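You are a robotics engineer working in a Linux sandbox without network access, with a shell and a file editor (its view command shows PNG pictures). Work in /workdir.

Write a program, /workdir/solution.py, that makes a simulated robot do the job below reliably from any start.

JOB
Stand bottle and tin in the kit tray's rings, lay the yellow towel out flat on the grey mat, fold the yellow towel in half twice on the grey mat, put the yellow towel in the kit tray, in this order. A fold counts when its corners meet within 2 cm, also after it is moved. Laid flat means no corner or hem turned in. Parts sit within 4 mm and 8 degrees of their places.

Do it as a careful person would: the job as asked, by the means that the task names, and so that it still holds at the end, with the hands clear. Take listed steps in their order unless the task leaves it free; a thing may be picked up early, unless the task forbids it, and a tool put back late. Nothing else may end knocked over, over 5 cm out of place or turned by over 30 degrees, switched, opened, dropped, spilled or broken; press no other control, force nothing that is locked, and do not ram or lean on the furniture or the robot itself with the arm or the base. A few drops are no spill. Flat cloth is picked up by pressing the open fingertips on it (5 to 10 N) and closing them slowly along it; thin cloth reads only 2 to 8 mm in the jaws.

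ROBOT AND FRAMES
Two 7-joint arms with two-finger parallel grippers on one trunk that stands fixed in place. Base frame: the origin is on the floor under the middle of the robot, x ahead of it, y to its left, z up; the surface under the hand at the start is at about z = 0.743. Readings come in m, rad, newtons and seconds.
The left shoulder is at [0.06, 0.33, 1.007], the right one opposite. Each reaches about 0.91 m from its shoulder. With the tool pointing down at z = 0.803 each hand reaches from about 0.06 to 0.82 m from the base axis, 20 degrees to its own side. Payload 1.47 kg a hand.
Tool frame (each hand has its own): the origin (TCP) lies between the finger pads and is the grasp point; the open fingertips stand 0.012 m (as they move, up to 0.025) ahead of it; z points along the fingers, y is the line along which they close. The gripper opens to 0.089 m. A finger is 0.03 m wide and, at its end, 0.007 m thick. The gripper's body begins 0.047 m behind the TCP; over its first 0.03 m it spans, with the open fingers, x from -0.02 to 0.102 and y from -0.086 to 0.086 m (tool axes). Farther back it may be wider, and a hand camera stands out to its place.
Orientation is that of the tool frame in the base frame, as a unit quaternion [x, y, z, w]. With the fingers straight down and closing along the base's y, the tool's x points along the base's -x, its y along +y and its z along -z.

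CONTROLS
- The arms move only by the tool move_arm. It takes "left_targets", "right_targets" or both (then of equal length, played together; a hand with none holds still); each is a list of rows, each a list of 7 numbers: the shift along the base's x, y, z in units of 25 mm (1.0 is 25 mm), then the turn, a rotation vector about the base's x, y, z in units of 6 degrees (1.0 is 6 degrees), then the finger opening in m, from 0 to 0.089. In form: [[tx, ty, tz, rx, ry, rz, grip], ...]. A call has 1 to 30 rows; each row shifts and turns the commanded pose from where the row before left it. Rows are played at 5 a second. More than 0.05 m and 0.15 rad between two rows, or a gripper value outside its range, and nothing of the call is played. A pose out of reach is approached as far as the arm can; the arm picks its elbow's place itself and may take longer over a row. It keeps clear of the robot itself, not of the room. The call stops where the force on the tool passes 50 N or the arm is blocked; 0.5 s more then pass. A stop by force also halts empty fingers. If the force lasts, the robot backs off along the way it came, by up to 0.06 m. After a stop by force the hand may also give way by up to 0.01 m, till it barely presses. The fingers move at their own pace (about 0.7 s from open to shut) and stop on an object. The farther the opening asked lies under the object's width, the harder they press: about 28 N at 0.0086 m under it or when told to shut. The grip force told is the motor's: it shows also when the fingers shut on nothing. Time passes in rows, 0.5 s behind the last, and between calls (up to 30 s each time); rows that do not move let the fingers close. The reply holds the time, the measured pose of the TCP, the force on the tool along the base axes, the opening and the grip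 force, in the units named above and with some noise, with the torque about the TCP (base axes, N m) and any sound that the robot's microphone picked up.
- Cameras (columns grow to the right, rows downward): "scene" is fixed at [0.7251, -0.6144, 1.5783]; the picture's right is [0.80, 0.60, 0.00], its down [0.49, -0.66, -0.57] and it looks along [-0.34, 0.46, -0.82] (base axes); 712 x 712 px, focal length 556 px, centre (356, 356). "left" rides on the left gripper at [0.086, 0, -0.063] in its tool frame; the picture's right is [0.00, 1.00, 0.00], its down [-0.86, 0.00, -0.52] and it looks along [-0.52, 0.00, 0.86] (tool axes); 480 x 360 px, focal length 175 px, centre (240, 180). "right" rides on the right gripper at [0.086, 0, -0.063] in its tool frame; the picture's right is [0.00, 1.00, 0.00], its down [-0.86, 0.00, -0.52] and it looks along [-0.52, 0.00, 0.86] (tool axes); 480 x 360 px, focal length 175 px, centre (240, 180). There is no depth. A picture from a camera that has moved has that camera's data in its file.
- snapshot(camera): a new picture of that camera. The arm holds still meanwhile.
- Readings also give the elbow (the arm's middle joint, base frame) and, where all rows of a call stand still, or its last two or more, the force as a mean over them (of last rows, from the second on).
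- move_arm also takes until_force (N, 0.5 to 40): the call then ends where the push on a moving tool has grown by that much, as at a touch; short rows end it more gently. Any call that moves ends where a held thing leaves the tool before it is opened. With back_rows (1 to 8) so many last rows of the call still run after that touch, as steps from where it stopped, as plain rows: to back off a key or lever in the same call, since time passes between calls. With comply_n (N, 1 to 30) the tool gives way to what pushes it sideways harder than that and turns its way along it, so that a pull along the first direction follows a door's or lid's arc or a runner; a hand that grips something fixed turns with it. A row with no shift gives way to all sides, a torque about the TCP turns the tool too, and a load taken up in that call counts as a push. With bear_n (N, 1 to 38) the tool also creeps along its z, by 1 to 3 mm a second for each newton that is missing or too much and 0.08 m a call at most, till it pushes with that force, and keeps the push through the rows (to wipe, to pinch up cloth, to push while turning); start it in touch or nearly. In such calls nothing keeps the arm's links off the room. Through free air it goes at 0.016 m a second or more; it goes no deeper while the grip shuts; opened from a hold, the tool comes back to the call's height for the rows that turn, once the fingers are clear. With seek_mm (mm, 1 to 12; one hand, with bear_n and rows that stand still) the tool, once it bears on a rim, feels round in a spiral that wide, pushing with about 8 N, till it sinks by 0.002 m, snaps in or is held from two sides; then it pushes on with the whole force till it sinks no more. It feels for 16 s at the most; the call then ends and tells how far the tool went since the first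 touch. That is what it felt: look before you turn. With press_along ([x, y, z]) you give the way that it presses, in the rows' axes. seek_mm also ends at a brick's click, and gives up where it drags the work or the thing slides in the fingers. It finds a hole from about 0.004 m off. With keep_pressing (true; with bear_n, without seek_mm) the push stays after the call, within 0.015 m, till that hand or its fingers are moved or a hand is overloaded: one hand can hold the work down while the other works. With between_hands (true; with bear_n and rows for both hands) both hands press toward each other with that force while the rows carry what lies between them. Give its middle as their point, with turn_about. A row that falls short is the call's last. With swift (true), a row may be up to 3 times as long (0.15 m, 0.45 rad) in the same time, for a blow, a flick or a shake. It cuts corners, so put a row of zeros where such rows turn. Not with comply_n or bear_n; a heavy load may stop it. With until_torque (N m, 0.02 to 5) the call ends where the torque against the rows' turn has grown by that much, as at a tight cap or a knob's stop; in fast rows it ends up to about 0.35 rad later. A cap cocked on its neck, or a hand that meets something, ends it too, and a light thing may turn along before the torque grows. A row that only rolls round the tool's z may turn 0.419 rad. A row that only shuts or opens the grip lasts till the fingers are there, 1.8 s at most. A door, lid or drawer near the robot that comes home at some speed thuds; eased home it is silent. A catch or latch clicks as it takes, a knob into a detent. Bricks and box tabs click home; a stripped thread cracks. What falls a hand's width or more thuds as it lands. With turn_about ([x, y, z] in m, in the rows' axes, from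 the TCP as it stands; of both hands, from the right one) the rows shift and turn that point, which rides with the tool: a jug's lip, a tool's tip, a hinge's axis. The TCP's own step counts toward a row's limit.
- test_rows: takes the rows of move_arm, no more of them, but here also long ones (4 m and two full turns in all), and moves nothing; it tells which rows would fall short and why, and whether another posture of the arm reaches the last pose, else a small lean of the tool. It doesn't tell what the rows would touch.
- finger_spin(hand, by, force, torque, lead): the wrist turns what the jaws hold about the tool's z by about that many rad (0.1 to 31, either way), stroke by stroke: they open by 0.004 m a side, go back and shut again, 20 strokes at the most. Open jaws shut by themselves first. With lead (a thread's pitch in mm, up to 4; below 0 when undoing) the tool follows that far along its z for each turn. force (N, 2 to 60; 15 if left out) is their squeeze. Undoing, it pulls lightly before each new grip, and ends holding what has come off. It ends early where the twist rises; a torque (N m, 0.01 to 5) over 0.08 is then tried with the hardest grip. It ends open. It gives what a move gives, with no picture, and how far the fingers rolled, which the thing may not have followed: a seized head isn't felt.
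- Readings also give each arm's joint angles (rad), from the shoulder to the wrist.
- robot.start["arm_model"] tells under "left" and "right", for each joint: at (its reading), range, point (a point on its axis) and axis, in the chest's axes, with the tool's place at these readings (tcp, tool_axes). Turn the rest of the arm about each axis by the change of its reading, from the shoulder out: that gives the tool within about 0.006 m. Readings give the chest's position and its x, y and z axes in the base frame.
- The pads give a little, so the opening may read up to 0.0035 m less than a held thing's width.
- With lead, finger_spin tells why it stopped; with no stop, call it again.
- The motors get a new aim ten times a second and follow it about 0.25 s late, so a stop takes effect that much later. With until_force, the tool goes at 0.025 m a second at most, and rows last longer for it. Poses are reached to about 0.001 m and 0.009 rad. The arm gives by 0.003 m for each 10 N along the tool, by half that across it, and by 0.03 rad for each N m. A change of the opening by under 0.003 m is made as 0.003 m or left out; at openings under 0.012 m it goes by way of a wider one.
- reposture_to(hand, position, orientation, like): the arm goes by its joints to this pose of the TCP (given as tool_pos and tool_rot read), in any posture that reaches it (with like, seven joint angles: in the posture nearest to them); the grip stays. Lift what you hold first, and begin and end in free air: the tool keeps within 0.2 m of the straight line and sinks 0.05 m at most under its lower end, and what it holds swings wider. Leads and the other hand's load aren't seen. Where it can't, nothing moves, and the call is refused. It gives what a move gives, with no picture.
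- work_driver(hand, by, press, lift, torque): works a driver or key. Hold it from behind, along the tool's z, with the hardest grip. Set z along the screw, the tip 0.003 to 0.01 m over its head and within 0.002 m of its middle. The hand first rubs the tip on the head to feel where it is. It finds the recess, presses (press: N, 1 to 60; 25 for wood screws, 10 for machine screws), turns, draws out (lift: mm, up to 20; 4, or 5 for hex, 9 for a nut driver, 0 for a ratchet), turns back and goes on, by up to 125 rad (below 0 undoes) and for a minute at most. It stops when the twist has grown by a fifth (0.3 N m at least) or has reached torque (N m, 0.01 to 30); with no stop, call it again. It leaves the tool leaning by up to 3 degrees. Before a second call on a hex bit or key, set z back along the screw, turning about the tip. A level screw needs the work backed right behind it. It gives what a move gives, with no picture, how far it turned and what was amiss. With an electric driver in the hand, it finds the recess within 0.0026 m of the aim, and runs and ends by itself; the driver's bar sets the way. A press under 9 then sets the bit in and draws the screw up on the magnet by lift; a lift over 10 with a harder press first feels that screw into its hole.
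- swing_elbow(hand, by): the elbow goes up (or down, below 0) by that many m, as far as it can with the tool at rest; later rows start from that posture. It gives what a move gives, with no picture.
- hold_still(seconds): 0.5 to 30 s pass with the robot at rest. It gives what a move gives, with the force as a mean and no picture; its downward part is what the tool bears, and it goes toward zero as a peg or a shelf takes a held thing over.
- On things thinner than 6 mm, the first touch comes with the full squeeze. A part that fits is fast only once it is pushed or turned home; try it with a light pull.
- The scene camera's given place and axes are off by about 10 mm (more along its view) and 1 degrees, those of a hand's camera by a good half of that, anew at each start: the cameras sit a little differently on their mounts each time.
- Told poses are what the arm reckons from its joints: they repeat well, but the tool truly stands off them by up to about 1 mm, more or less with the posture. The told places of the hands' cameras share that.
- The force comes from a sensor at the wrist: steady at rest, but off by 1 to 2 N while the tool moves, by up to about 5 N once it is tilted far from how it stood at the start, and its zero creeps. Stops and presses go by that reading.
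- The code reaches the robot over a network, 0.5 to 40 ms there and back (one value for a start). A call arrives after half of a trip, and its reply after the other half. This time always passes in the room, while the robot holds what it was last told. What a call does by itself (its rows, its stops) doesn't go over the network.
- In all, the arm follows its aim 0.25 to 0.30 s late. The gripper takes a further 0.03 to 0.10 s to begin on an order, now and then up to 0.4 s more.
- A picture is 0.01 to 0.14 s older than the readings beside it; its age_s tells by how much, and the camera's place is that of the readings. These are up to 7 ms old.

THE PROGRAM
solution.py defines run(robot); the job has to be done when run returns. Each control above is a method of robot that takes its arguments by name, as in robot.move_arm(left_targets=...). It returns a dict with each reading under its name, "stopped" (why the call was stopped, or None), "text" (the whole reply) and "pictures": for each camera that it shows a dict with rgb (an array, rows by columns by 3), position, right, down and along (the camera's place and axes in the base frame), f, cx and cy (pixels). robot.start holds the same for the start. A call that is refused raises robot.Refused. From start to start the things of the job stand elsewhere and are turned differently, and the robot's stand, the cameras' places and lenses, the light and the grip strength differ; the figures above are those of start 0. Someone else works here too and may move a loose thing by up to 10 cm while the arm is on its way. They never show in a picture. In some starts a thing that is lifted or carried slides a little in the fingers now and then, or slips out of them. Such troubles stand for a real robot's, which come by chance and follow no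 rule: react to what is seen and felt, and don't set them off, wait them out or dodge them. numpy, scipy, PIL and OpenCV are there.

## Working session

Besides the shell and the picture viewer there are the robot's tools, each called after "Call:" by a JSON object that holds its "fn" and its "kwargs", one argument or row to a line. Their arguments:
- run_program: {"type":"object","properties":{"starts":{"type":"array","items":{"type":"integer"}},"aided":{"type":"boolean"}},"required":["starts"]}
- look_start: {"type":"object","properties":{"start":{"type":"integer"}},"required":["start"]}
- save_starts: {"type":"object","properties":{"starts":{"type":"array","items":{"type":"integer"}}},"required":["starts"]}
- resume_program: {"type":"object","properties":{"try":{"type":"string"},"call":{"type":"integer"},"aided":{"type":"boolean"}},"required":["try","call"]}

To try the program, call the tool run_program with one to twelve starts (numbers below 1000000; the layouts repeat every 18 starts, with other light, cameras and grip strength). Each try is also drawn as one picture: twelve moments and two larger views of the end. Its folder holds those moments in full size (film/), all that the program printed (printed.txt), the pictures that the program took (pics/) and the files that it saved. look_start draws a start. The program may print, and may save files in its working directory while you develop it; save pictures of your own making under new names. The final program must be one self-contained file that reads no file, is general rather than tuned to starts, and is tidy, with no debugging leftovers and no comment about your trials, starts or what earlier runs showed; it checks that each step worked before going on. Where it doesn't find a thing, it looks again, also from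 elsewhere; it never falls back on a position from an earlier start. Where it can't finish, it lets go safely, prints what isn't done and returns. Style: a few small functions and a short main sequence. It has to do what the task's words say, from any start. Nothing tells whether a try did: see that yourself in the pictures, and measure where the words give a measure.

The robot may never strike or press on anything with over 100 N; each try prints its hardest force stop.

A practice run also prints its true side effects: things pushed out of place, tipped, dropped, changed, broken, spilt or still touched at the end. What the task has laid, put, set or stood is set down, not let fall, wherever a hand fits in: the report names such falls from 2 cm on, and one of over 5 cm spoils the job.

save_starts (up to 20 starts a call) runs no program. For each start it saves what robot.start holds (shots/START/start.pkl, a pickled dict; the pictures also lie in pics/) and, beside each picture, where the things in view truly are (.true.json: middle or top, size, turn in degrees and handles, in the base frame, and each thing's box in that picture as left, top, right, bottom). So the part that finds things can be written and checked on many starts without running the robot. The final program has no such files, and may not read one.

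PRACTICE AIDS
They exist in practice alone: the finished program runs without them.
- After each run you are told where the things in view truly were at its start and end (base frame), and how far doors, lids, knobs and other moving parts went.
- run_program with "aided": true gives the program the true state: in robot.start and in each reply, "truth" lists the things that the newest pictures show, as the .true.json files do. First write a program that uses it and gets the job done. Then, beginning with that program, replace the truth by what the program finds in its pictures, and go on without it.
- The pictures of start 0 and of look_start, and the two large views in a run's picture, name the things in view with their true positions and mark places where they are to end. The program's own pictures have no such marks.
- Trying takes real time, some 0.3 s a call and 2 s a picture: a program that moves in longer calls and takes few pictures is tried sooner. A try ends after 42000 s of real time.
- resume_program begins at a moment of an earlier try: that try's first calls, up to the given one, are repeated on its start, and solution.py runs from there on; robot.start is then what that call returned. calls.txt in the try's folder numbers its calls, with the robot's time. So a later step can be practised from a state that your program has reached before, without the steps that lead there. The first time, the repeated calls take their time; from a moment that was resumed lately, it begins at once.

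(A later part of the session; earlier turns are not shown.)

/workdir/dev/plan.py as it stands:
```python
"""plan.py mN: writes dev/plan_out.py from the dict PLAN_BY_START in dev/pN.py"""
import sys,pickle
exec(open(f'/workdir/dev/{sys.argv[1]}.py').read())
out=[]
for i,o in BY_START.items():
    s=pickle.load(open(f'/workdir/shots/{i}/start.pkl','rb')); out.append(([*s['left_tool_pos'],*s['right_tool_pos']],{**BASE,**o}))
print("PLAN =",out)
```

View /tmp/a.png

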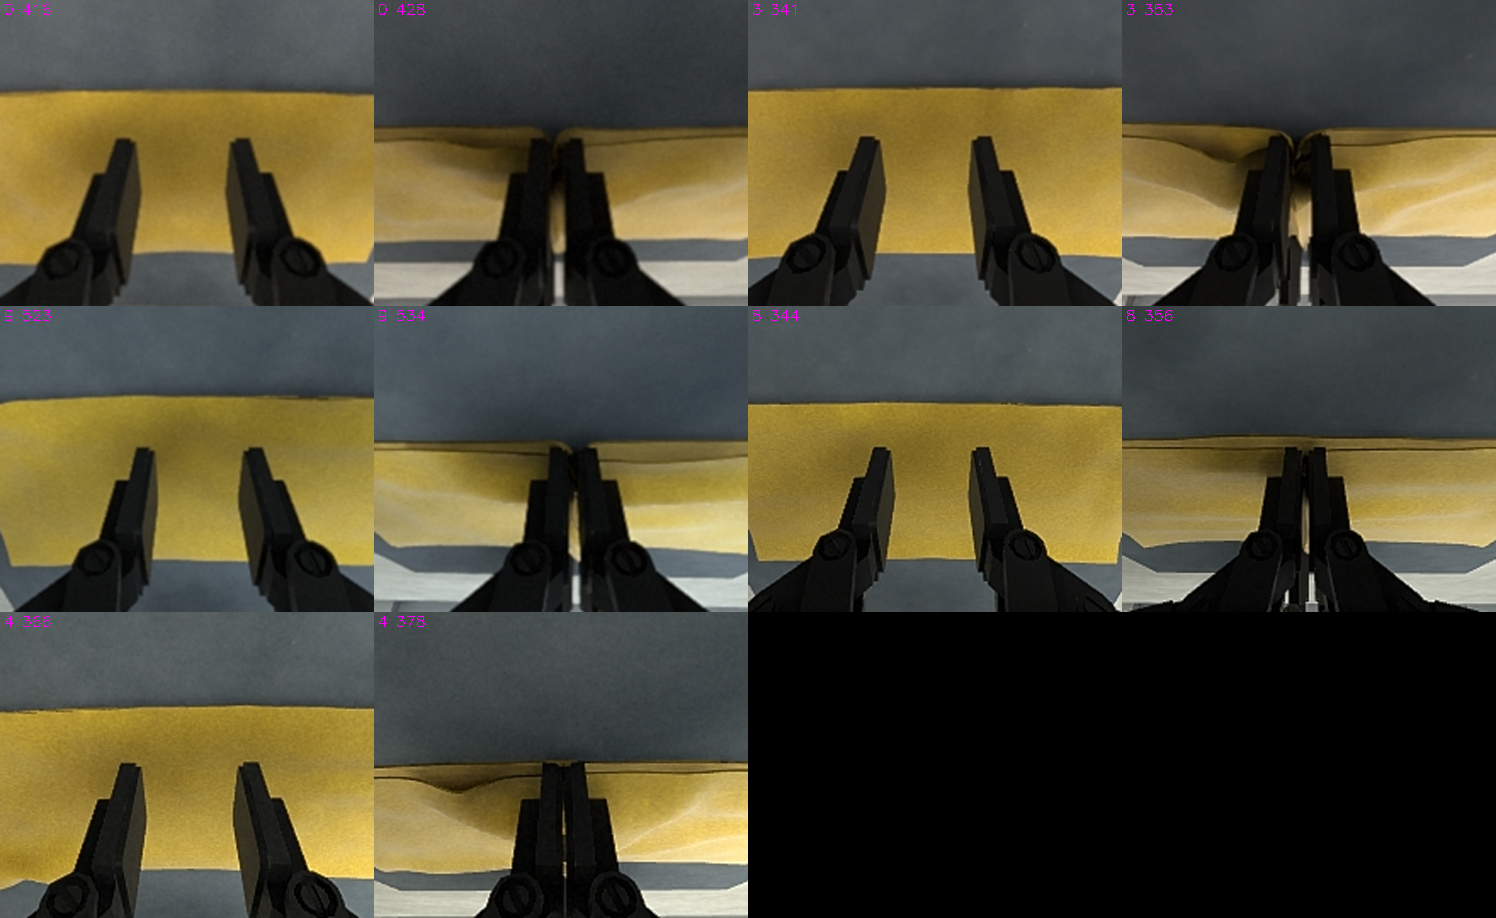

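```bash
cd /workdir && wc -l src/*.py dev/*.py && cat src/a_rig.py && cat dev/mk.sh
```

```text
   167 src/a_rig.py
   231 src/b_see.py
   260 src/c_things.py
    80 src/d_outline.py
   376 src/e_towel.py
   146 dev/base.py
    16 dev/both.py
    22 dev/data.py
    71 dev/dbg.py
    26 dev/e1.py
    27 dev/e10.py
    10 dev/e11.py
    26 dev/e2.py
    23 dev/e3.py
    21 dev/e4.py
    23 dev/e5.py
    16 dev/e6.py
    25 dev/e7.py
    12 dev/e8.py
    13 dev/e9.py
    11 dev/env.py
    62 dev/ex.py
    10 dev/f2.py
     1 dev/kn.py
    15 dev/known.py
    15 dev/last.py
    21 dev/looks.py
    10 dev/m1.py
    16 dev/m2.py
    25 dev/m3.py
     9 dev/m4.py
    30 dev/mock.py
   267 dev/old_e_towel.py
     7 dev/p1.py
     7 dev/plan.py
    36 dev/s1.py
    15 dev/seen.py
    10 dev/setup.py
    16 dev/sheet.py
    22 dev/t_things.py
    30 dev/x1.py
    27 dev/x10.py
    29 dev/x11.py
    23 dev/x12.py
    12 dev/x13.py
    19 dev/x14.py
    20 dev/x15.py
    24 dev/x16.py
    21 dev/x17.py
    26 dev/x18.py
    37 dev/x19.py
    15 dev/x2.py
    39 dev/x20.py
    46 dev/x21.py
    44 dev/x22.py
    26 dev/x3.py
     8 dev/x4.py
    28 dev/x5.py
    20 dev/x6.py
     8 dev/x7.py
    26 dev/x8.py
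    19 dev/x9.py
    45 dev/xa.py
     6 dev/y1.py
    10 dev/y2.py
    38 dev/y3.py
    50 dev/y4.py
    12 dev/y5.py
    26 dev/y6.py
    13 dev/zoom.py
  2943 total
"""Packs a polishing kit: bottle and tin go into the tray's rings, then the towel is spread,
folded twice on the mat and laid in the tray. Lengths are in m, angles in degrees."""
import re
from collections import namedtuple

import cv2
import numpy as np
from scipy import ndimage
from scipy.optimize import least_squares
from scipy.spatial import KDTree
from scipy.spatial.transform import Rotation
from scipy.stats import siegelslopes

HANDS = ("left", "right")
SIDE, OTHER = {"left": 1, "right": -1}, {"left": "right", "right": "left"}
SHOULDER = {"left": np.array([0.06, 0.33, 1.007]), "right": np.array([0.06, -0.33, 1.007])}
DOWN = Rotation.from_quat([0, 1, 0, 0])
OPEN, TIP = 0.089, 0.0245           # widest opening; fingertips ahead of the TCP when nearly shut
TABLE_Z, MAT_Z, MAT_SIZE = 0.740, 0.743, 0.36
TABLE_EDGE = -0.195                 # the table's near edge, from the mat's middle
TRAY_Z, WALL_Z, TRAY_SIZE = 0.744, 0.775, 0.225
CLEAR_Z = 0.790                     # a height at which things pass over the tray and its rings


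class Trouble(Exception):
    """A step that could not be completed."""


# ---------------------------------------------------------------- moving

def turned(yaw, pitch=0.0, roll=0.0):
    """Tool orientation. At yaw 0 the camera is on the robot's side of the fingers;
    a pitch below 0 swings the fingertips toward the camera's side."""
    return Rotation.from_euler("ZYX", [yaw, -pitch, roll], degrees=True) * DOWN


def pose(at=None, yaw=None, pitch=None, roll=None, grip=None):
    """A waypoint [x, y, z, yaw, pitch, roll, grip]; what is left out stays as it was."""
    return np.array([*([None] * 3 if at is None else at), yaw, pitch, roll, grip], float)


def heading(angle):
    return np.array([np.cos(np.radians(angle)), np.sin(np.radians(angle))])


def bearing(vector):
    return np.degrees(np.arctan2(vector[1], vector[0]))


def unit(vector):
    return np.asarray(vector) / np.linalg.norm(vector)


def nearest_turn(angle, to, period=360):
    return to + (angle - to + period / 2) % period - period / 2


def reaches(hand, point, rot):
    """Whether the wrist is within the arm's reach when the fingertips are at that point."""
    return np.linalg.norm(point - rot.apply([0, 0, 0.275]) - SHOULDER[hand]) < 0.705


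class Rig:
    """The two arms and their cameras."""

    def __init__(self, robot):
        self.robot, self.now = robot, robot.start
        self.yaw = {h: 0.0 for h in HANDS}
        self.grip = {h: OPEN for h in HANDS}
        self.camera = {h: Camera(robot.start["pictures"][h], self.pos(h), self.rot(h)) for h in HANDS}

    def pos(self, hand):
        return np.array(self.now[hand + "_tool_pos"], float)

    def rot(self, hand):
        return Rotation.from_quat(self.now[hand + "_tool_rot"])

    def gap(self, hand):
        return self.now[hand + "_finger_gap"]

    def force(self, hand):
        return np.array(self.now[hand + "_wrist_force"], float)

    def state(self, hand):
        yaw, pitch, roll = (self.rot(hand) * DOWN.inv()).as_euler("ZYX", degrees=True)
        self.yaw[hand] = nearest_turn(yaw, self.yaw[hand])
        return pose(self.pos(hand), self.yaw[hand], -pitch, roll, self.grip[hand])

    def rows(self, ways, step, turn):
        """Cuts each hand's waypoints into the rows of move_arm; also gives the pose after each row."""
        last = {h: self.state(h) for h in ways}
        rows, poses = {h: [] for h in ways}, {h: [] for h in ways}
        for points in zip(*ways.values()):
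            goal = {h: np.where(np.isnan(p), last[h], p) for h, p in zip(ways, points)}
            count = max(max(np.linalg.norm((goal[h] - last[h])[:3]) / step,
                            np.linalg.norm((goal[h] - last[h])[3:6]) / turn, 1) for h in ways)
            for h in ways:
                line = np.linspace(last[h], goal[h], int(np.ceil(count)) + 1)
                line[:, 6] = goal[h][6]
                for a, b in zip(line, line[1:]):
                    spin = (turned(*b[3:6]) * turned(*a[3:6]).inv()).as_rotvec(degrees=True)
                    rows[h].append(np.r_[(b - a)[:3] / 0.025, spin / 6, b[6]].tolist())
                    poses[h].append(b)
            last = goal
        return rows, poses

    def move(self, ways, step=0.04, turn=7.5, **options):
        """Moves the hands together through their waypoints; True if they arrive.
        Cloth that only settles in shut jaws is reported as lost, so that such a report does not end the move."""
        rows, poses = self.rows(ways, step, turn)
        goal = {h: poses[h][-1] for h in ways}
        while any(rows.values()):
            self.now = self.robot.move_arm(**{h + "_targets": rows[h][:30] for h in ways}, **options)
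            note(self)
            stop = re.search(r"row (\d+)", self.now["stopped"] or "")
            done = min(int(stop[1]) if stop else 30, *map(len, rows.values()))
            for h in ways:
                self.yaw[h], self.grip[h] = poses[h][done - 1][[3, 6]]
            if self.now["stopped"] and not ("left the tool" in self.now["stopped"] and max(self.grip[h] for h in ways) < 0.03):
                return False
            rows, poses = self.rows({h: poses[h][done:] for h in ways}, step * 1.2, turn * 1.1)
        return all(np.linalg.norm(self.pos(h) - goal[h][:3]) < 0.012 for h in ways)

    def go(self, hand, *points, **options):
        return self.move({hand: points}, **options)

    def fly(self, hand, goal):
        """Goes through free air by the joints, into the plain elbow-up posture."""
        goal = np.where(np.isnan(goal), self.state(hand), goal)
        side, out = SIDE[hand], bearing(goal[:3] - SHOULDER[hand])
        goal[3] = nearest_turn(goal[3], out + 180 * side)
        like = np.radians([-side * out, 0, 0, 120, 0, 60, side * (goal[3] - out) - 180])
        try:
            self.now = self.robot.reposture_to(hand=hand, position=goal[:3].tolist(), like=like.tolist(),
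                                               orientation=turned(*goal[3:6]).as_quat().tolist())
            self.yaw[hand] = goal[3]
        except self.robot.Refused as e:
            log("refused", hand, goal.round(2), e)
        return self.go(hand, goal)

    def fly_both(self, goals):
        """The hand that is over the middle of the table goes first, so that it is out of the other's way."""
        for hand in sorted(goals, key=lambda h: SIDE[h] * self.pos(h)[1]):
            self.fly(hand, goals[hand])

    def look(self, hand):
        return View(self.robot.snapshot(camera=hand)["pictures"][hand], self.camera[hand])

    def eye_pose(self, hand, eye, yaw, pitch):
        """The waypoint that brings the hand's camera to a place."""
        return pose(np.asarray(eye) - turned(yaw, pitch).apply(self.camera[hand].mount), yaw, pitch, 0, OPEN)

    def look_from(self, hand, eye, pitch=-12.0):
        self.fly(hand, self.eye_pose(hand, eye, 180 * SIDE[hand], pitch))
        return self.look(hand)

    def rise(self, hand, z=0.96):
        if self.pos(hand)[2] < z - 0.01:
            self.go(hand, pose([None, None, z]))

    def park(self, hand):
        aside = [0.45, 0.5 * SIDE[hand], 1.05]
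        if np.linalg.norm(self.pos(hand) - aside) > 0.01:
            self.rise(hand)
            self.fly(hand, pose(aside, 180 * SIDE[hand], 0, 0, OPEN))


#!/bin/bash
cd /workdir; (cat src/[a-y]_*.py dev/dbg.py; [ -n "$2" ] && python3 dev/plan.py $2; cat dev/$1.py) > solution.py; python3 -m py_compile solution.py; date
```

```bash
cd /workdir && cat src/b_see.py
```

```text
# ---------------------------------------------------------------- seeing

class Camera:
    """A hand's camera: its place on the tool, the error of its told pose, and what the open fingers hide."""

    def __init__(self, picture, tcp, rot):
        self.mount = rot.inv().apply(picture["position"] - tcp)
        self.error, self.tint = np.zeros(6), np.ones(3, np.float32)
        self.clear = np.ones(np.shape(picture["rgb"])[:2], np.uint8)
        finger = np.array([[x, y, z] for x in (-0.02, 0.02) for y, z in
                           ((0.036, 0.02), (0.060, 0.02), (0.072, -0.03), (0.03, -0.06), (0.09, -0.06))])
        body = np.array([[x, y, z] for x in (-0.02, 0.036) for y in (-0.09, 0.09) for z in (-0.047, -0.08)])
        for part in (finger, finger * [1, -1, 1], body):
            pixels = View(picture, self).pixels(tcp + rot.apply(part)).clip(-5000, 5000)
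            cv2.fillConvexPoly(self.clear, cv2.convexHull(pixels.astype(np.int32)), 0)


class View:
    """One picture. The told camera pose is corrected by a shift and a turn in the camera's axes."""

    def __init__(self, picture, camera):
        self.picture, self.camera = picture, camera
        self.told = np.array([picture[k] for k in ("right", "down", "along")], float).T
        self.f, self.centre = picture["f"], np.array([picture["cx"], picture["cy"]]) - 0.5

    @property
    def rgb(self):
        return np.asarray(self.picture["rgb"], np.float32) / self.camera.tint

    @property
    def eye(self):
        return self.picture["position"] + self.told @ self.camera.error[:3]

    @property
    def axes(self):
        return self.told @ Rotation.from_rotvec(self.camera.error[3:]).as_matrix()

    def pixels(self, points):
        local = (np.asarray(points) - self.eye) @ self.axes
        return local[..., :2] / np.maximum(local[..., 2:], 1e-6) * self.f + self.centre

    def rays(self, pixels):
        flat = (np.asarray(pixels, float) - self.centre) / self.f
        return np.concatenate([flat, np.ones_like(flat[..., :1])], -1) @ self.axes.T

    def ground(self, pixels, z):
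        """Where the rays of these pixels meet the level z."""
        rays = self.rays(pixels)
        return (self.eye + rays * (z - self.eye[2]) / rays[..., 2:])[..., :2]

    def colours(self, xy, z):
        """The colours seen at a 2-d array of places on the level z; NaN where they are out of sight."""
        pixels = self.pixels(at_height(xy, z)).clip(-9, 9999).astype(np.float32)
        image = np.where(self.camera.clear[..., None] > 0, self.rgb, np.float32("nan"))
        return cv2.remap(image, pixels, None, cv2.INTER_LINEAR, borderValue=(np.nan,) * 3)


class Plan:
    """A square grid on the table, in which pictures are redrawn as seen from straight above."""

    def __init__(self, centre, size, cell):
        self.cell, self.origin = cell, np.asarray(centre) - size / 2
        self.xy = self.origin + np.moveaxis(np.indices((int(size / cell),) * 2), 0, -1) * cell

    def parts(self, mask):
        """The places of each connected part of a mask, the largest first."""
        labels, count = ndimage.label(mask)
        order = np.argsort(-np.bincount(labels.ravel(), minlength=count + 1)[1:])
        return [self.xy[labels == 1 + i] for i in order[:8]]


def at_height(xy, z):
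    xy = np.asarray(xy, float)
    return np.concatenate([xy, np.zeros_like(xy[..., :1]) + z], -1)


def across(vector):
    return np.stack([-vector[..., 1], vector[..., 0]], -1)


def table_colour(colours):
    """The colour of the table, which is the brightest large grey surface."""
    seen = colours[np.isfinite(colours[..., 0])]
    grey = seen[seen.min(1) > 0.65 * seen.max(1)]
    level = grey.sum(1)
    low, high = np.percentile(level, [80, 95])
    return grey[(level >= low) & (level <= high)].mean(0)


def darkness(colours):
    return -colours.mean(-1)


def redness(colours):
    r, g, b = np.moveaxis(colours, -1, 0)
    return r - g - 2 * np.maximum(g - b, 0)


def blueness(colours):
    return 1.6 * (colours[..., 2] - colours[..., 1])


def yellowness(colours):
    return colours[..., :2].min(-1) - colours[..., 2]


def has(tone, colours):
    return tone(colours) > 0.11 * (colours.sum(-1) + 60)


def edges(view, places, outward, z, reach, tone):
    """How far outside each place on an outline the tone falls off; NaN where there is no clear edge."""
    offsets = np.linspace(-1, 1, 41) * (reach + 0.003)
    colours = view.colours(places[:, None] + offsets[:, None] * outward[:, None], z)
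    fall = -np.gradient(ndimage.gaussian_filter1d(tone(colours), 1.0, axis=1), axis=1)
    fall = np.nan_to_num(fall * np.isfinite(fall).all(1, keepdims=True))
    peak = fall.max(1)
    weight = np.maximum(fall - 0.5 * peak[:, None], 0) * (abs(offsets - offsets[fall.argmax(1), None]) < 0.006)
    clear = peak > 0.4 * np.percentile(peak, 90)
    if tone is not yellowness:
        clear &= ~has(yellowness, colours).any(1)
    return np.where(clear, weight @ offsets / (weight.sum(1) + 1e-9), np.nan)


def find_mat(views):
    """The mat's rough middle and turn, as [x, y, angle]; takes the cameras' colour cast from the table."""
    plan = Plan([0.55, 0.0], 1.2, 0.004)
    mask = np.zeros(plan.xy.shape[:2], bool)
    for view in views:
        colours = view.colours(plan.xy, MAT_Z)
        table = table_colour(colours)
        view.camera.tint *= table / table.mean()
        r, g, b = np.moveaxis(colours / table, -1, 0)
        mask |= ndimage.binary_opening((g > 0.25) & (g < 0.7) & (b > 1.15 * r) & (b < 1.7 * r), iterations=3)
    for part in plan.parts(mask):
        centre, size, angle = cv2.minAreaRect(part.astype(np.float32))
        if np.abs(np.array(size) - MAT_SIZE).max() < 0.05:
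            return np.array([*centre, nearest_turn(angle, 0, 90)])
    return None


def calibrate(views, mat):
    """Fits the mat's place and the cameras' errors to the mat's edges in all views; gives the mat's place."""
    cameras = list(dict.fromkeys(view.camera for view in views))
    likely = np.tile([0.006] * 3 + [0.01] * 3, len(cameras))

    def misfit(guess, seen):
        for camera, error in zip(cameras, guess[3:].reshape(-1, 6)):
            camera.error = error
        gaps = [(view.ground(pixels, MAT_Z) - guess[:2]) @ heading(guess[2] + side) - MAT_SIZE / 2
                for view, side, pixels in seen]
        return np.concatenate([*gaps, 0.0005 * guess[3:] / likely]) * 1000

    guess = np.concatenate([mat, *[camera.error for camera in cameras]])
    for reach in (0.025, 0.010, 0.004):
        seen = []
        for side in (0, 90, 180, 270):
            out = heading(guess[2] + side)
            places = guess[:2] + MAT_SIZE * (out / 2 + np.linspace(-0.45, 0.45, 25)[:, None] * across(out))
            for view in views:
                if (view.eye[:2] - guess[:2]) @ out < MAT_SIZE / 2:
                    found = places + edges(view, places, out[None], MAT_Z, reach, darkness)[:, None] * out
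                    seen.append((view, side, view.pixels(at_height(found[np.isfinite(found[:, 0])], MAT_Z))))
        guess = least_squares(misfit, guess, args=(seen,), loss="cauchy", f_scale=reach * 150,
                              x_scale=np.r_[0.01, 0.01, 1, likely]).x
    if np.median(np.abs(misfit(guess, seen))) > 1.0:
        raise Trouble("the mat's edges do not agree between the pictures")
    return guess[:3]


def find_tray(view):
    """The tray's middle and turn, as [x, y, angle]; or None."""
    plan = Plan(view.eye[:2], 0.7, 0.002)
    colours = view.colours(plan.xy, WALL_Z)
    shade = colours / table_colour(colours)
    dark = (shade.mean(-1) < 0.5) & (shade[..., 2] - shade[..., 0] < 0.07)
    dark = ndimage.binary_fill_holes(ndimage.binary_opening(dark, iterations=2))
    for body in plan.parts(cv2.morphologyEx(np.uint8(dark), cv2.MORPH_OPEN, np.ones((45, 45)))):
        centre, size, angle = cv2.minAreaRect(body.astype(np.float32))
        if np.abs(np.array(size) - TRAY_SIZE).max() < 0.02:
            return np.array([*centre, nearest_turn(angle, 0, 90)])
    return None


def find_ring(view, thing, place):
    """Fits a thing's ring to the dark edges near a place. Gives its middle, or None."""
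    spokes = heading(np.arange(0, 360, 6)).T
    shape = np.concatenate([at_height(thing.ring_radius * spokes, z) for z in (TABLE_Z, thing.rim)])
    level = shape[:, 2].mean()
    for reach in (0.012, 0.005, 0.002):
        cast = view.ground(view.pixels(shape + [*place, 0]), level)
        offsets = edges(view, cast[np.argmax(spokes @ cast.T, 1)], spokes, level, reach, darkness) * 1000
        found = np.isfinite(offsets)
        if found.sum() < 20:
            return None
        fit = least_squares(lambda shift: spokes[found] @ shift - offsets[found], np.zeros(2),
                            loss="cauchy", f_scale=reach * 200)
        place = place + fit.x / 1000
    log("ring", place, np.mean(np.abs(fit.fun) < 1.0) * found.mean())
    return place if np.sum(np.abs(fit.fun) < 1.0) > 0.3 * len(spokes) else None


def patches(view, table, thing, level):
    """The middles of the patches of a thing's colour on the table, the largest first, if they lie at that level."""
    plan = Plan(view.eye[:2], 0.8, 0.001)
    mask = ndimage.binary_closing(has(thing.tone, view.colours(plan.xy, level)), iterations=2)
    boxes = [cv2.minAreaRect(np.float32(part)) for part in plan.parts(mask) if len(part) > thing.patch]
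    return [np.array(centre) for centre, size, _ in boxes if max(size) < 2.2 * thing.width
            and table.local(view.ground(view.pixels([*centre, level]), TABLE_Z))[0] > TABLE_EDGE]


def find_thing(view, table, thing):
    """Where a thing is, or None; exact if it stands straight under the camera."""
    return next(iter(patches(view, table, thing, MAT_Z + thing.top)), None)


def find_lying(view, table):
    """From above, a lying bottle shows both its red ends. Gives the place to hold it and the way to its cap, or None."""
    level = MAT_Z + BOTTLE.width * 0.6
    ends = patches(view, table, BOTTLE, level)[:2]
    if len(ends) < 2 or not 0.05 < np.linalg.norm(ends[0] - ends[1]) < 0.11:
        return None
    label = blueness(view.colours(np.linspace(*ends, 20)[None], level + 0.015))[0]
    foot, shoulder = ends if np.nanmean(label[10:]) > np.nanmean(label[:10]) else ends[::-1]
    return shoulder - 0.018 * unit(shoulder - foot), unit(shoulder - foot)


# Heights above its foot: hold, top (its widest rim as seen from above). patch: the least area of its colour, in mm2.
Thing = namedtuple("Thing", "name width hold top tone patch ring ring_radius rim")
BOTTLE = Thing("bottle", 0.044, 0.074, 0.092, redness, 150, (0.1455, -0.045), 0.026, 0.779)
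TIN = Thing("tin", 0.055, 0.030, 0.039, blueness, 900, (0.1455, 0.055), 0.0325, 0.756)
```

```bash
cd /workdir && cat src/c_things.py
```

```text
# ---------------------------------------------------------------- the table

class Table:
    """Where the mat and the tray are. Places on the mat are given ahead of and left of its middle."""

    def __init__(self, mat):
        self.middle, self.turn = mat[:2], mat[2]
        self.axes = heading([self.turn, self.turn + 90])
        self.tray, self.obstacles = None, None

    def at(self, ahead, left):
        return self.middle + self.axes @ [ahead, left]

    def local(self, xy):
        return (np.asarray(xy) - self.middle) @ self.axes

    def in_tray(self, ahead, left):
        return self.tray[:2] + heading([self.tray[2], self.tray[2] + 90]) @ [ahead, left]


def survey(rig):
    """Finds the mat, and uses its edges to correct the poses of both hands' cameras."""
    for x, y in ((0.56, 0.25), (0.48, 0.2), (0.66, 0.2)):
        views = [rig.look_from(h, [x, y * SIDE[h], 1.17], -30) for h in HANDS]
        mat = find_mat(views)
        if mat is not None:
            break
    else:
        raise Trouble("the mat was not found")
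    for hand, other in (HANDS, HANDS[::-1]):
        rig.park(other)
        side = SIDE[hand]
        views.append(rig.look_from(hand, [mat[0] - 0.03, mat[1] + 0.04 * side, 1.10], -20))
        for yaw in (90, 180, 270):
            rig.go(hand, pose([mat[0], mat[1] + 0.05 * side, 0.92], yaw * side, 0))
            views.append(rig.look(hand))
    return Table(calibrate(views, mat))


def locate_tray(rig, table):
    rig.park("left")
    for ahead, left in ((-0.03, -0.3), (0.07, -0.3), (-0.07, -0.38), (0.0, -0.2)):
        table.tray = find_tray(rig.look_from("right", [*table.at(ahead, left), 1.13]))
        if table.tray is not None:
            log("tray", table.tray, tray_truth(rig))
            return
    raise Trouble("the tray was not found")


# ---------------------------------------------------------------- bottle and tin

def distance(hand, xy):
    return np.linalg.norm(np.asarray(xy) - SHOULDER[hand][:2])


def hand_for(xy):
    return "right" if distance("right", xy) < max(0.70, distance("left", xy) - 0.05) else "left"


def outward(hand, xy):
    """The yaw at which the hand's camera points away from its shoulder."""
    return 180 * SIDE[hand] + bearing(xy - SHOULDER[hand][:2])


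def grasp_for(hand, *places):
    """The yaw and pitch with which the hand reaches all these places."""
    far = max(places, key=lambda xy: distance(hand, xy))
    pitch = -np.interp(distance(hand, far), [0.68, 0.75, 0.80, 0.84, 0.87], [0, 15, 30, 45, 62])
    return (outward(hand, far), pitch) if pitch < -4 else (180 * SIDE[hand], 0)


def holding(xy, z, grasp, grip=None):
    """The waypoint at which the front of the pads is at that place and height."""
    return pose(np.array([*xy, z]) - turned(*grasp).apply([0, 0, 0.012]), *grasp, 0, grip)


def obstacles_in(view, table, thing):
    """Places taken up by the towel and by the other of the two things."""
    plan = Plan([0.6, 0.15], 0.9, 0.01)
    places = [plan.xy[has(yellowness, view.colours(plan.xy, 0.75))], [[9.0, 9.0]]]
    other = TIN if thing is BOTTLE else BOTTLE
    place = find_thing(view, table, other)
    if place is not None:
        margin = other.width / 2 + (0.06 if other is BOTTLE else 0)
        places += [place + margin * heading(np.arange(0, 360, 20)).T, [place]]
    return np.concatenate(places)


def locate(rig, table, thing, near):
    """Looks for a thing, first where it is expected and then all over the table, and last from straight above.
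    Gives the hand for it, its place, and the way to its cap if it is the bottle and lies."""
    around = ((0.15, 0.3), (0.15, 0.1), (0.05, 0.45), (0, 0), (0.1, -0.3), (-0.05, 0.2), (-0.05, -0.4), (0.2, -0.5))
    for eye in [near] + [table.at(*place) for place in around]:
        hand = hand_for(eye)
        rig.park(OTHER[hand])
        view = rig.look_from(hand, [*eye, 1.14], -30)
        place, table.obstacles = find_thing(view, table, thing), obstacles_in(view, table, thing)
        for _ in range(4):
            if place is None:
                break
            hand = hand_for(place)
            yaw, pitch = grasp_for(hand, place)
            rig.park(OTHER[hand])
            rig.fly(hand, rig.eye_pose(hand, [*place, 1.0], yaw, min(pitch, -12)))
            view = rig.look(hand)
            last, place = place, find_thing(view, table, thing)
            if place is not None and np.linalg.norm(place - last) < 0.012:
                lying = find_lying(view, table) if thing is BOTTLE else None
                log("located", thing.name, hand, place, lying, true_place(rig, thing))
                return hand, *(lying or (place, None))
    raise Trouble(f"the {thing.name} was not found")


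def holds(rig, hand, thing):
    return abs(rig.gap(hand) - thing.width) < 0.0045 and rig.now[hand + "_finger_force"] > 8


def pick(rig, hand, thing, place, z, grasp):
    """Comes down on a thing, feeling for what may be in the way, and grips it; True if it is held."""
    rig.fly(hand, holding(place, z + 0.09, grasp, OPEN))
    if rig.go(hand, holding(place, z, grasp), until_force=5):
        rig.go(hand, pose(grip=thing.width + 0.008), pose(grip=thing.width - 0.013), pose())
        log("  gripped", rig.gap(hand), true_place(rig, thing))
        if holds(rig, hand, thing):
            return True
    rig.go(hand, pose(grip=OPEN), pose())
    rig.rise(hand)
    return False


def carry(rig, hand, thing, places, z, grasp):
    """Takes the held thing through these places at one height; True if it is still held."""
    rig.go(hand, pose([None, None, holding(places[0], z, grasp)[2]]), *[holding(xy, z, grasp) for xy in places], step=0.025)
    log("  carried", holds(rig, hand, thing), true_place(rig, thing))
    return holds(rig, hand, thing)


def lower(rig, hand, xy, z, grasp):
    """Lowers the held thing till it bears; True if it came down to that height."""
    target = holding(xy, z, grasp)
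    rig.go(hand, target - [0, 0, 0.007, 0, 0, 0, 0], until_force=4, step=0.005)
    log("  lowered", rig.pos(hand) - target[:3])
    return rig.pos(hand)[2] - target[2] < 0.007


def let_go(rig, hand, thing):
    rig.go(hand, pose(grip=thing.width + 0.012), pose(), pose(rig.pos(hand) + [0, 0, 0.07]), step=0.02)
    rig.go(hand, pose([None, None, 0.96], grip=OPEN))


def detour(hand, start, goal, obstacles):
    """A place to pass on the way that keeps clear of the obstacles, and the clearance then left."""
    grid = Plan((start + goal) / 2, 0.6, 0.03).xy.reshape(-1, 2)
    vias = np.array([xy for xy in grid if distance(hand, xy) <= max(distance(hand, start), distance(hand, goal))])
    shares = np.linspace(0.1, 1, 10)[:, None]
    ways = np.concatenate([end + shares * (vias[:, None] - end) for end in (start, goal)], 1)
    room = KDTree(obstacles).query(ways)[0].min(1)
    length = np.linalg.norm(vias - start, axis=1) + np.linalg.norm(vias - goal, axis=1)
    best = np.argmin(length + 20 * np.maximum(0.06 - room, 0))
    return vias[best], room[best]


def move_to(rig, table, hand, thing, place, spot):
    """Moves a standing thing to a spot. Where a finger finds no room beside it, the hand turns across."""
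    yaw, pitch = grasp_for(hand, place, spot)
    via, room = detour(hand, place, spot, table.obstacles)
    foot = MAT_Z + 0.025 if hand == "left" and room > 0.035 else CLEAR_Z
    for grasp in ((yaw, pitch), (yaw + 90, 0))[:2 if hand == "right" and pitch == 0 else 1]:
        if pick(rig, hand, thing, place, MAT_Z + thing.hold, grasp):
            if carry(rig, hand, thing, [via, spot], foot + thing.hold, grasp):
                lower(rig, hand, spot, MAT_Z + thing.hold, grasp)
            return let_go(rig, hand, thing)


def stand_up(rig, table, hand, place, cap):
    """Takes the lying bottle with the camera over its cap and tips it upright on the mat. That needs the right
    hand, leaning far back; otherwise the bottle is only laid there, with its cap away from that hand."""
    shoulder, low = SHOULDER["right"][:2], MAT_Z + BOTTLE.width / 2
    spot, yaw = shoulder + 0.5 * unit(table.middle - shoulder), bearing(cap) + 180
    pitch = next((p for p in (25, 0, -20, -40) if reaches(hand, [*place, low], turned(yaw, p))), 25)
    if pick(rig, hand, BOTTLE, place, low, (yaw, pitch)):
        tip = 90 if (hand, pitch) == ("right", 25) else 0
        if carry(rig, hand, BOTTLE, [place], CLEAR_Z + 0.022, (rig.state(hand)[3], pitch)):
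            yaw = 180 * SIDE[hand] + bearing(spot - shoulder)
            rig.go(hand, holding(spot, CLEAR_Z + 0.022, (yaw, pitch)),
                   *[holding(spot, MAT_Z + 0.095, (yaw, pitch - turn)) for turn in (tip / 2, tip) if tip], step=0.02, turn=5)
            log("  tipped", tip, true_place(rig, BOTTLE))
            if holds(rig, hand, BOTTLE):
                lower(rig, hand, spot, MAT_Z + BOTTLE.hold if tip else low, (yaw, pitch - tip))
        let_go(rig, hand, BOTTLE)


def fetch(rig, table, thing, near, spot):
    """Sees to it that a thing stands at its spot on the mat; gives its exact place."""
    for _ in range(8):
        hand, place, cap = locate(rig, table, thing, near)
        if cap is not None:
            stand_up(rig, table, hand, place, cap)
        elif np.linalg.norm(place - spot) > 0.035:
            move_to(rig, table, hand, thing, place, spot)
        else:
            return place
        near = rig.pos(hand)[:2]
    raise Trouble(f"the {thing.name} could not be brought to the mat")


def in_jaws(view, thing, rig):
    """Where the held thing's colour shows between the right hand's fingers."""
    rows, columns = np.indices(view.rgb.shape[:2])
    column, row = view.pixels(rig.pos("right"))
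    return has(thing.tone, view.rgb) & (abs(columns - column) < 50) & (abs(rows - row + 15) < 75)


def seat(rig, thing, ring, grasp):
    """Lowers the held thing into its ring, and feels round for the opening if it bears on the rim; True if it went in."""
    ring = ring + OPT.get("miss", 0)
    if lower(rig, "right", ring, TRAY_Z + thing.hold, grasp):
        return True
    if holds(rig, "right", thing):
        rig.go("right", pose(), pose(), bear_n=6, seek_mm=4)
        log("  sought", rig.now["text"][:300].replace("\n", " "), true_place(rig, thing), tray_truth(rig))
    return rig.pos("right")[2] < TRAY_Z + thing.hold + 0.019


def insert(rig, table, thing, place):
    """Carries a thing from its place to its ring and lowers it in. If it slides in the fingers, or the ring is not
    there, or it does not go in, it is taken back. Gives the ring's place if it went in."""
    grasp, high, ring = (-180, 0), CLEAR_Z + thing.hold, table.in_tray(*thing.ring)
    if not pick(rig, "right", thing, place, MAT_Z + thing.hold, grasp):
        return None
    gripped, entered = in_jaws(rig.look("right"), thing, rig), False
    if carry(rig, "right", thing, [ring - turned(*grasp).apply(rig.camera["right"].mount)[:2]], high, grasp):
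        view = rig.look("right")
        ring, now = find_ring(view, thing, ring), in_jaws(view, thing, rig)
        slid = sum(np.sum(a & ~ndimage.binary_dilation(b, iterations=2)) for a, b in ((gripped, now), (now, gripped)))
        log("  slid", slid, gripped.sum())
        if ring is not None and slid < 40 + 0.06 * gripped.sum() and carry(rig, "right", thing, [ring], high, grasp):
            entered = seat(rig, thing, ring, grasp)
    if not entered and holds(rig, "right", thing) and carry(rig, "right", thing, [place], high, grasp):
        lower(rig, "right", place, MAT_Z + thing.hold, grasp)
    let_go(rig, "right", thing)
    return ring if entered else None


def stand_in_rings(rig, table):
    """The tall bottle is moved out of the way first and put in last, so that it is never in the hand's way."""
    spots = {BOTTLE: table.at(-0.08, -0.03), TIN: table.at(0.09, 0.03)}
    start = np.array([0.68, 0.22])
    places = {BOTTLE: fetch(rig, table, BOTTLE, start, spots[BOTTLE]), TIN: start}
    for thing in (TIN, BOTTLE):
        for _ in range(10):
            locate_tray(rig, table)
            ring = insert(rig, table, thing, fetch(rig, table, thing, places[thing], spots[thing]))
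            places[thing] = rig.pos("right")[:2]
            if ring is not None:
                _, place, cap = locate(rig, table, thing, ring)
                if cap is None and np.linalg.norm(place - ring) < 0.006:
                    break
        else:
            raise Trouble(f"the {thing.name} is not in its ring")
```

```bash
cd /workdir && cat src/d_outline.py
```

```text
# ---------------------------------------------------------------- the towel's outline

TOWEL = 0.294
Corner = namedtuple("Corner", "xy run arms doubt")


def outline_in(view, near, z):
    """The towel's outline, anticlockwise in steps of 1 mm, and whether all of it is in sight; or None."""
    plan = Plan(near, 0.8, 0.001)
    colours = view.colours(plan.xy, z)
    mask = cv2.morphologyEx(np.uint8(has(yellowness, colours * [1.04, 1.04, 0.96])), cv2.MORPH_CLOSE, np.ones((3, 3)))
    rims = cv2.findContours(mask, cv2.RETR_EXTERNAL, cv2.CHAIN_APPROX_NONE)[0]
    rim = max(rims, key=cv2.contourArea, default=None)
    if rim is None or cv2.contourArea(rim) < 1500:
        return None, False
    cells = tuple(rim[:, 0, ::-1].T)
    whole = np.mean(ndimage.binary_dilation(np.isnan(colours[..., 0]), iterations=3, border_value=1)[cells]) < 0.005
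    line = ndimage.gaussian_filter1d(plan.xy[cells], 1.5, axis=0, mode="wrap")
    run = np.cumsum(np.linalg.norm(line - np.roll(line, 1, 0), axis=1))
    line = np.stack([np.interp(np.arange(0, run[-1], 0.001), run, part, period=run[-1]) for part in line.T], 1)
    return line[::1 if cv2.contourArea(np.float32(line), True) > 0 else -1], whole


def corners_of(view, line, z):
    """The pointed places of an outline. A true corner is square, has straight hems and lies smooth."""
    back, on = np.roll(line, 22, 0) - line, np.roll(line, -22, 0) - line
    angle, corners = (bearing(back.T) - bearing(on.T)) % 360, []
    for i in np.flatnonzero((angle < 145) & (angle == ndimage.minimum_filter1d(angle, 31, mode="wrap"))):
        hems = [line[(i + way * np.arange(5, 36)) % len(line)] for way in (1, -1)]
        arms = np.array([unit(hem[16:26].mean(0) - hem[:8].mean(0)) for hem in hems])
        bend = max(np.ptp(hem @ across(arm)) for hem, arm in zip(hems, arms))
        wedge = line[i] + np.moveaxis(np.mgrid[0.006:0.035:0.002, 0.006:0.035:0.002], 0, -1) @ arms
        shade = view.colours(wedge, z)[..., :2].sum(-1)
        rough = np.nan_to_num(np.std(shade) / np.mean(shade), nan=0.2)
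        corners.append(Corner(line[i], i * 0.001, arms, abs(angle[i] - 95) / 12 + bend / 0.003 + rough / 0.08))
    return corners


class Sheet:
    """The four straight sides that fit an outline. Its corners run near right, far right, far left, near left."""

    def __init__(self, line):
        centre, _, angle = cv2.minAreaRect(np.float32(line))
        axes = heading(nearest_turn(angle, 0, 90) + np.array([0, 90]))
        local = (line - centre) @ axes
        half, sides = np.abs(local).max(0), []
        for k, sign in ((0, -1), (1, -1), (0, 1), (1, 1)):
            spots = np.linspace(-0.8, 0.8, 33) * half[1 - k]
            reach = [(sign * local[abs(local[:, 1 - k] - spot) < 0.002, k]).max() for spot in spots]
            slope, offset = siegelslopes(reach, spots)
            sides.append([*(np.eye(2)[k] * sign - np.eye(2)[1 - k] * slope), offset])
        pairs = np.stack([sides, np.roll(sides, -1, 0)], 1)
        self.line = line
        self.corners = centre + np.linalg.solve(pairs[..., :2], pairs[..., 2:])[..., 0] @ axes.T
        self.middle = self.corners.mean(0)
        self.near, self.right, self.far, self.left = (self.corners + np.roll(self.corners, 1, 0)) / 2
        self.size = np.linalg.norm([self.far - self.near, self.left - self.right], axis=1)
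        border = np.concatenate(np.linspace(self.corners, np.roll(self.corners, 1, 0), 60))
        self.flaw = max(KDTree(line).query(border)[0].max(), KDTree(border).query(line)[0].max())


def see_towel(rig, table, near, z=MAT_Z + 0.001, height=0.40):
    """Looks down on the towel, first where it is expected and then all over the table. Gives the view and outline."""
    places = [near] + [table.at(*place) for place in ((0, 0), (-0.05, 0.3), (-0.05, -0.3), (0.1, 0.45), (0.15, 0.15))]
    for place in places:
        for _ in range(3):
            hand = "left" if table.local(place)[1] > -0.04 else "right"
            rig.park(OTHER[hand])
            view = rig.look_from(hand, [place[0] - 0.02, place[1], z + height], -15)
            line, whole = outline_in(view, place, z)
            if line is None:
                break
            if whole:
                return view, line
            place, height = (line.min(0) + line.max(0)) / 2, min(height + 0.05, 0.48)
        else:
            return view, line
    raise Trouble("the towel was not found")
```

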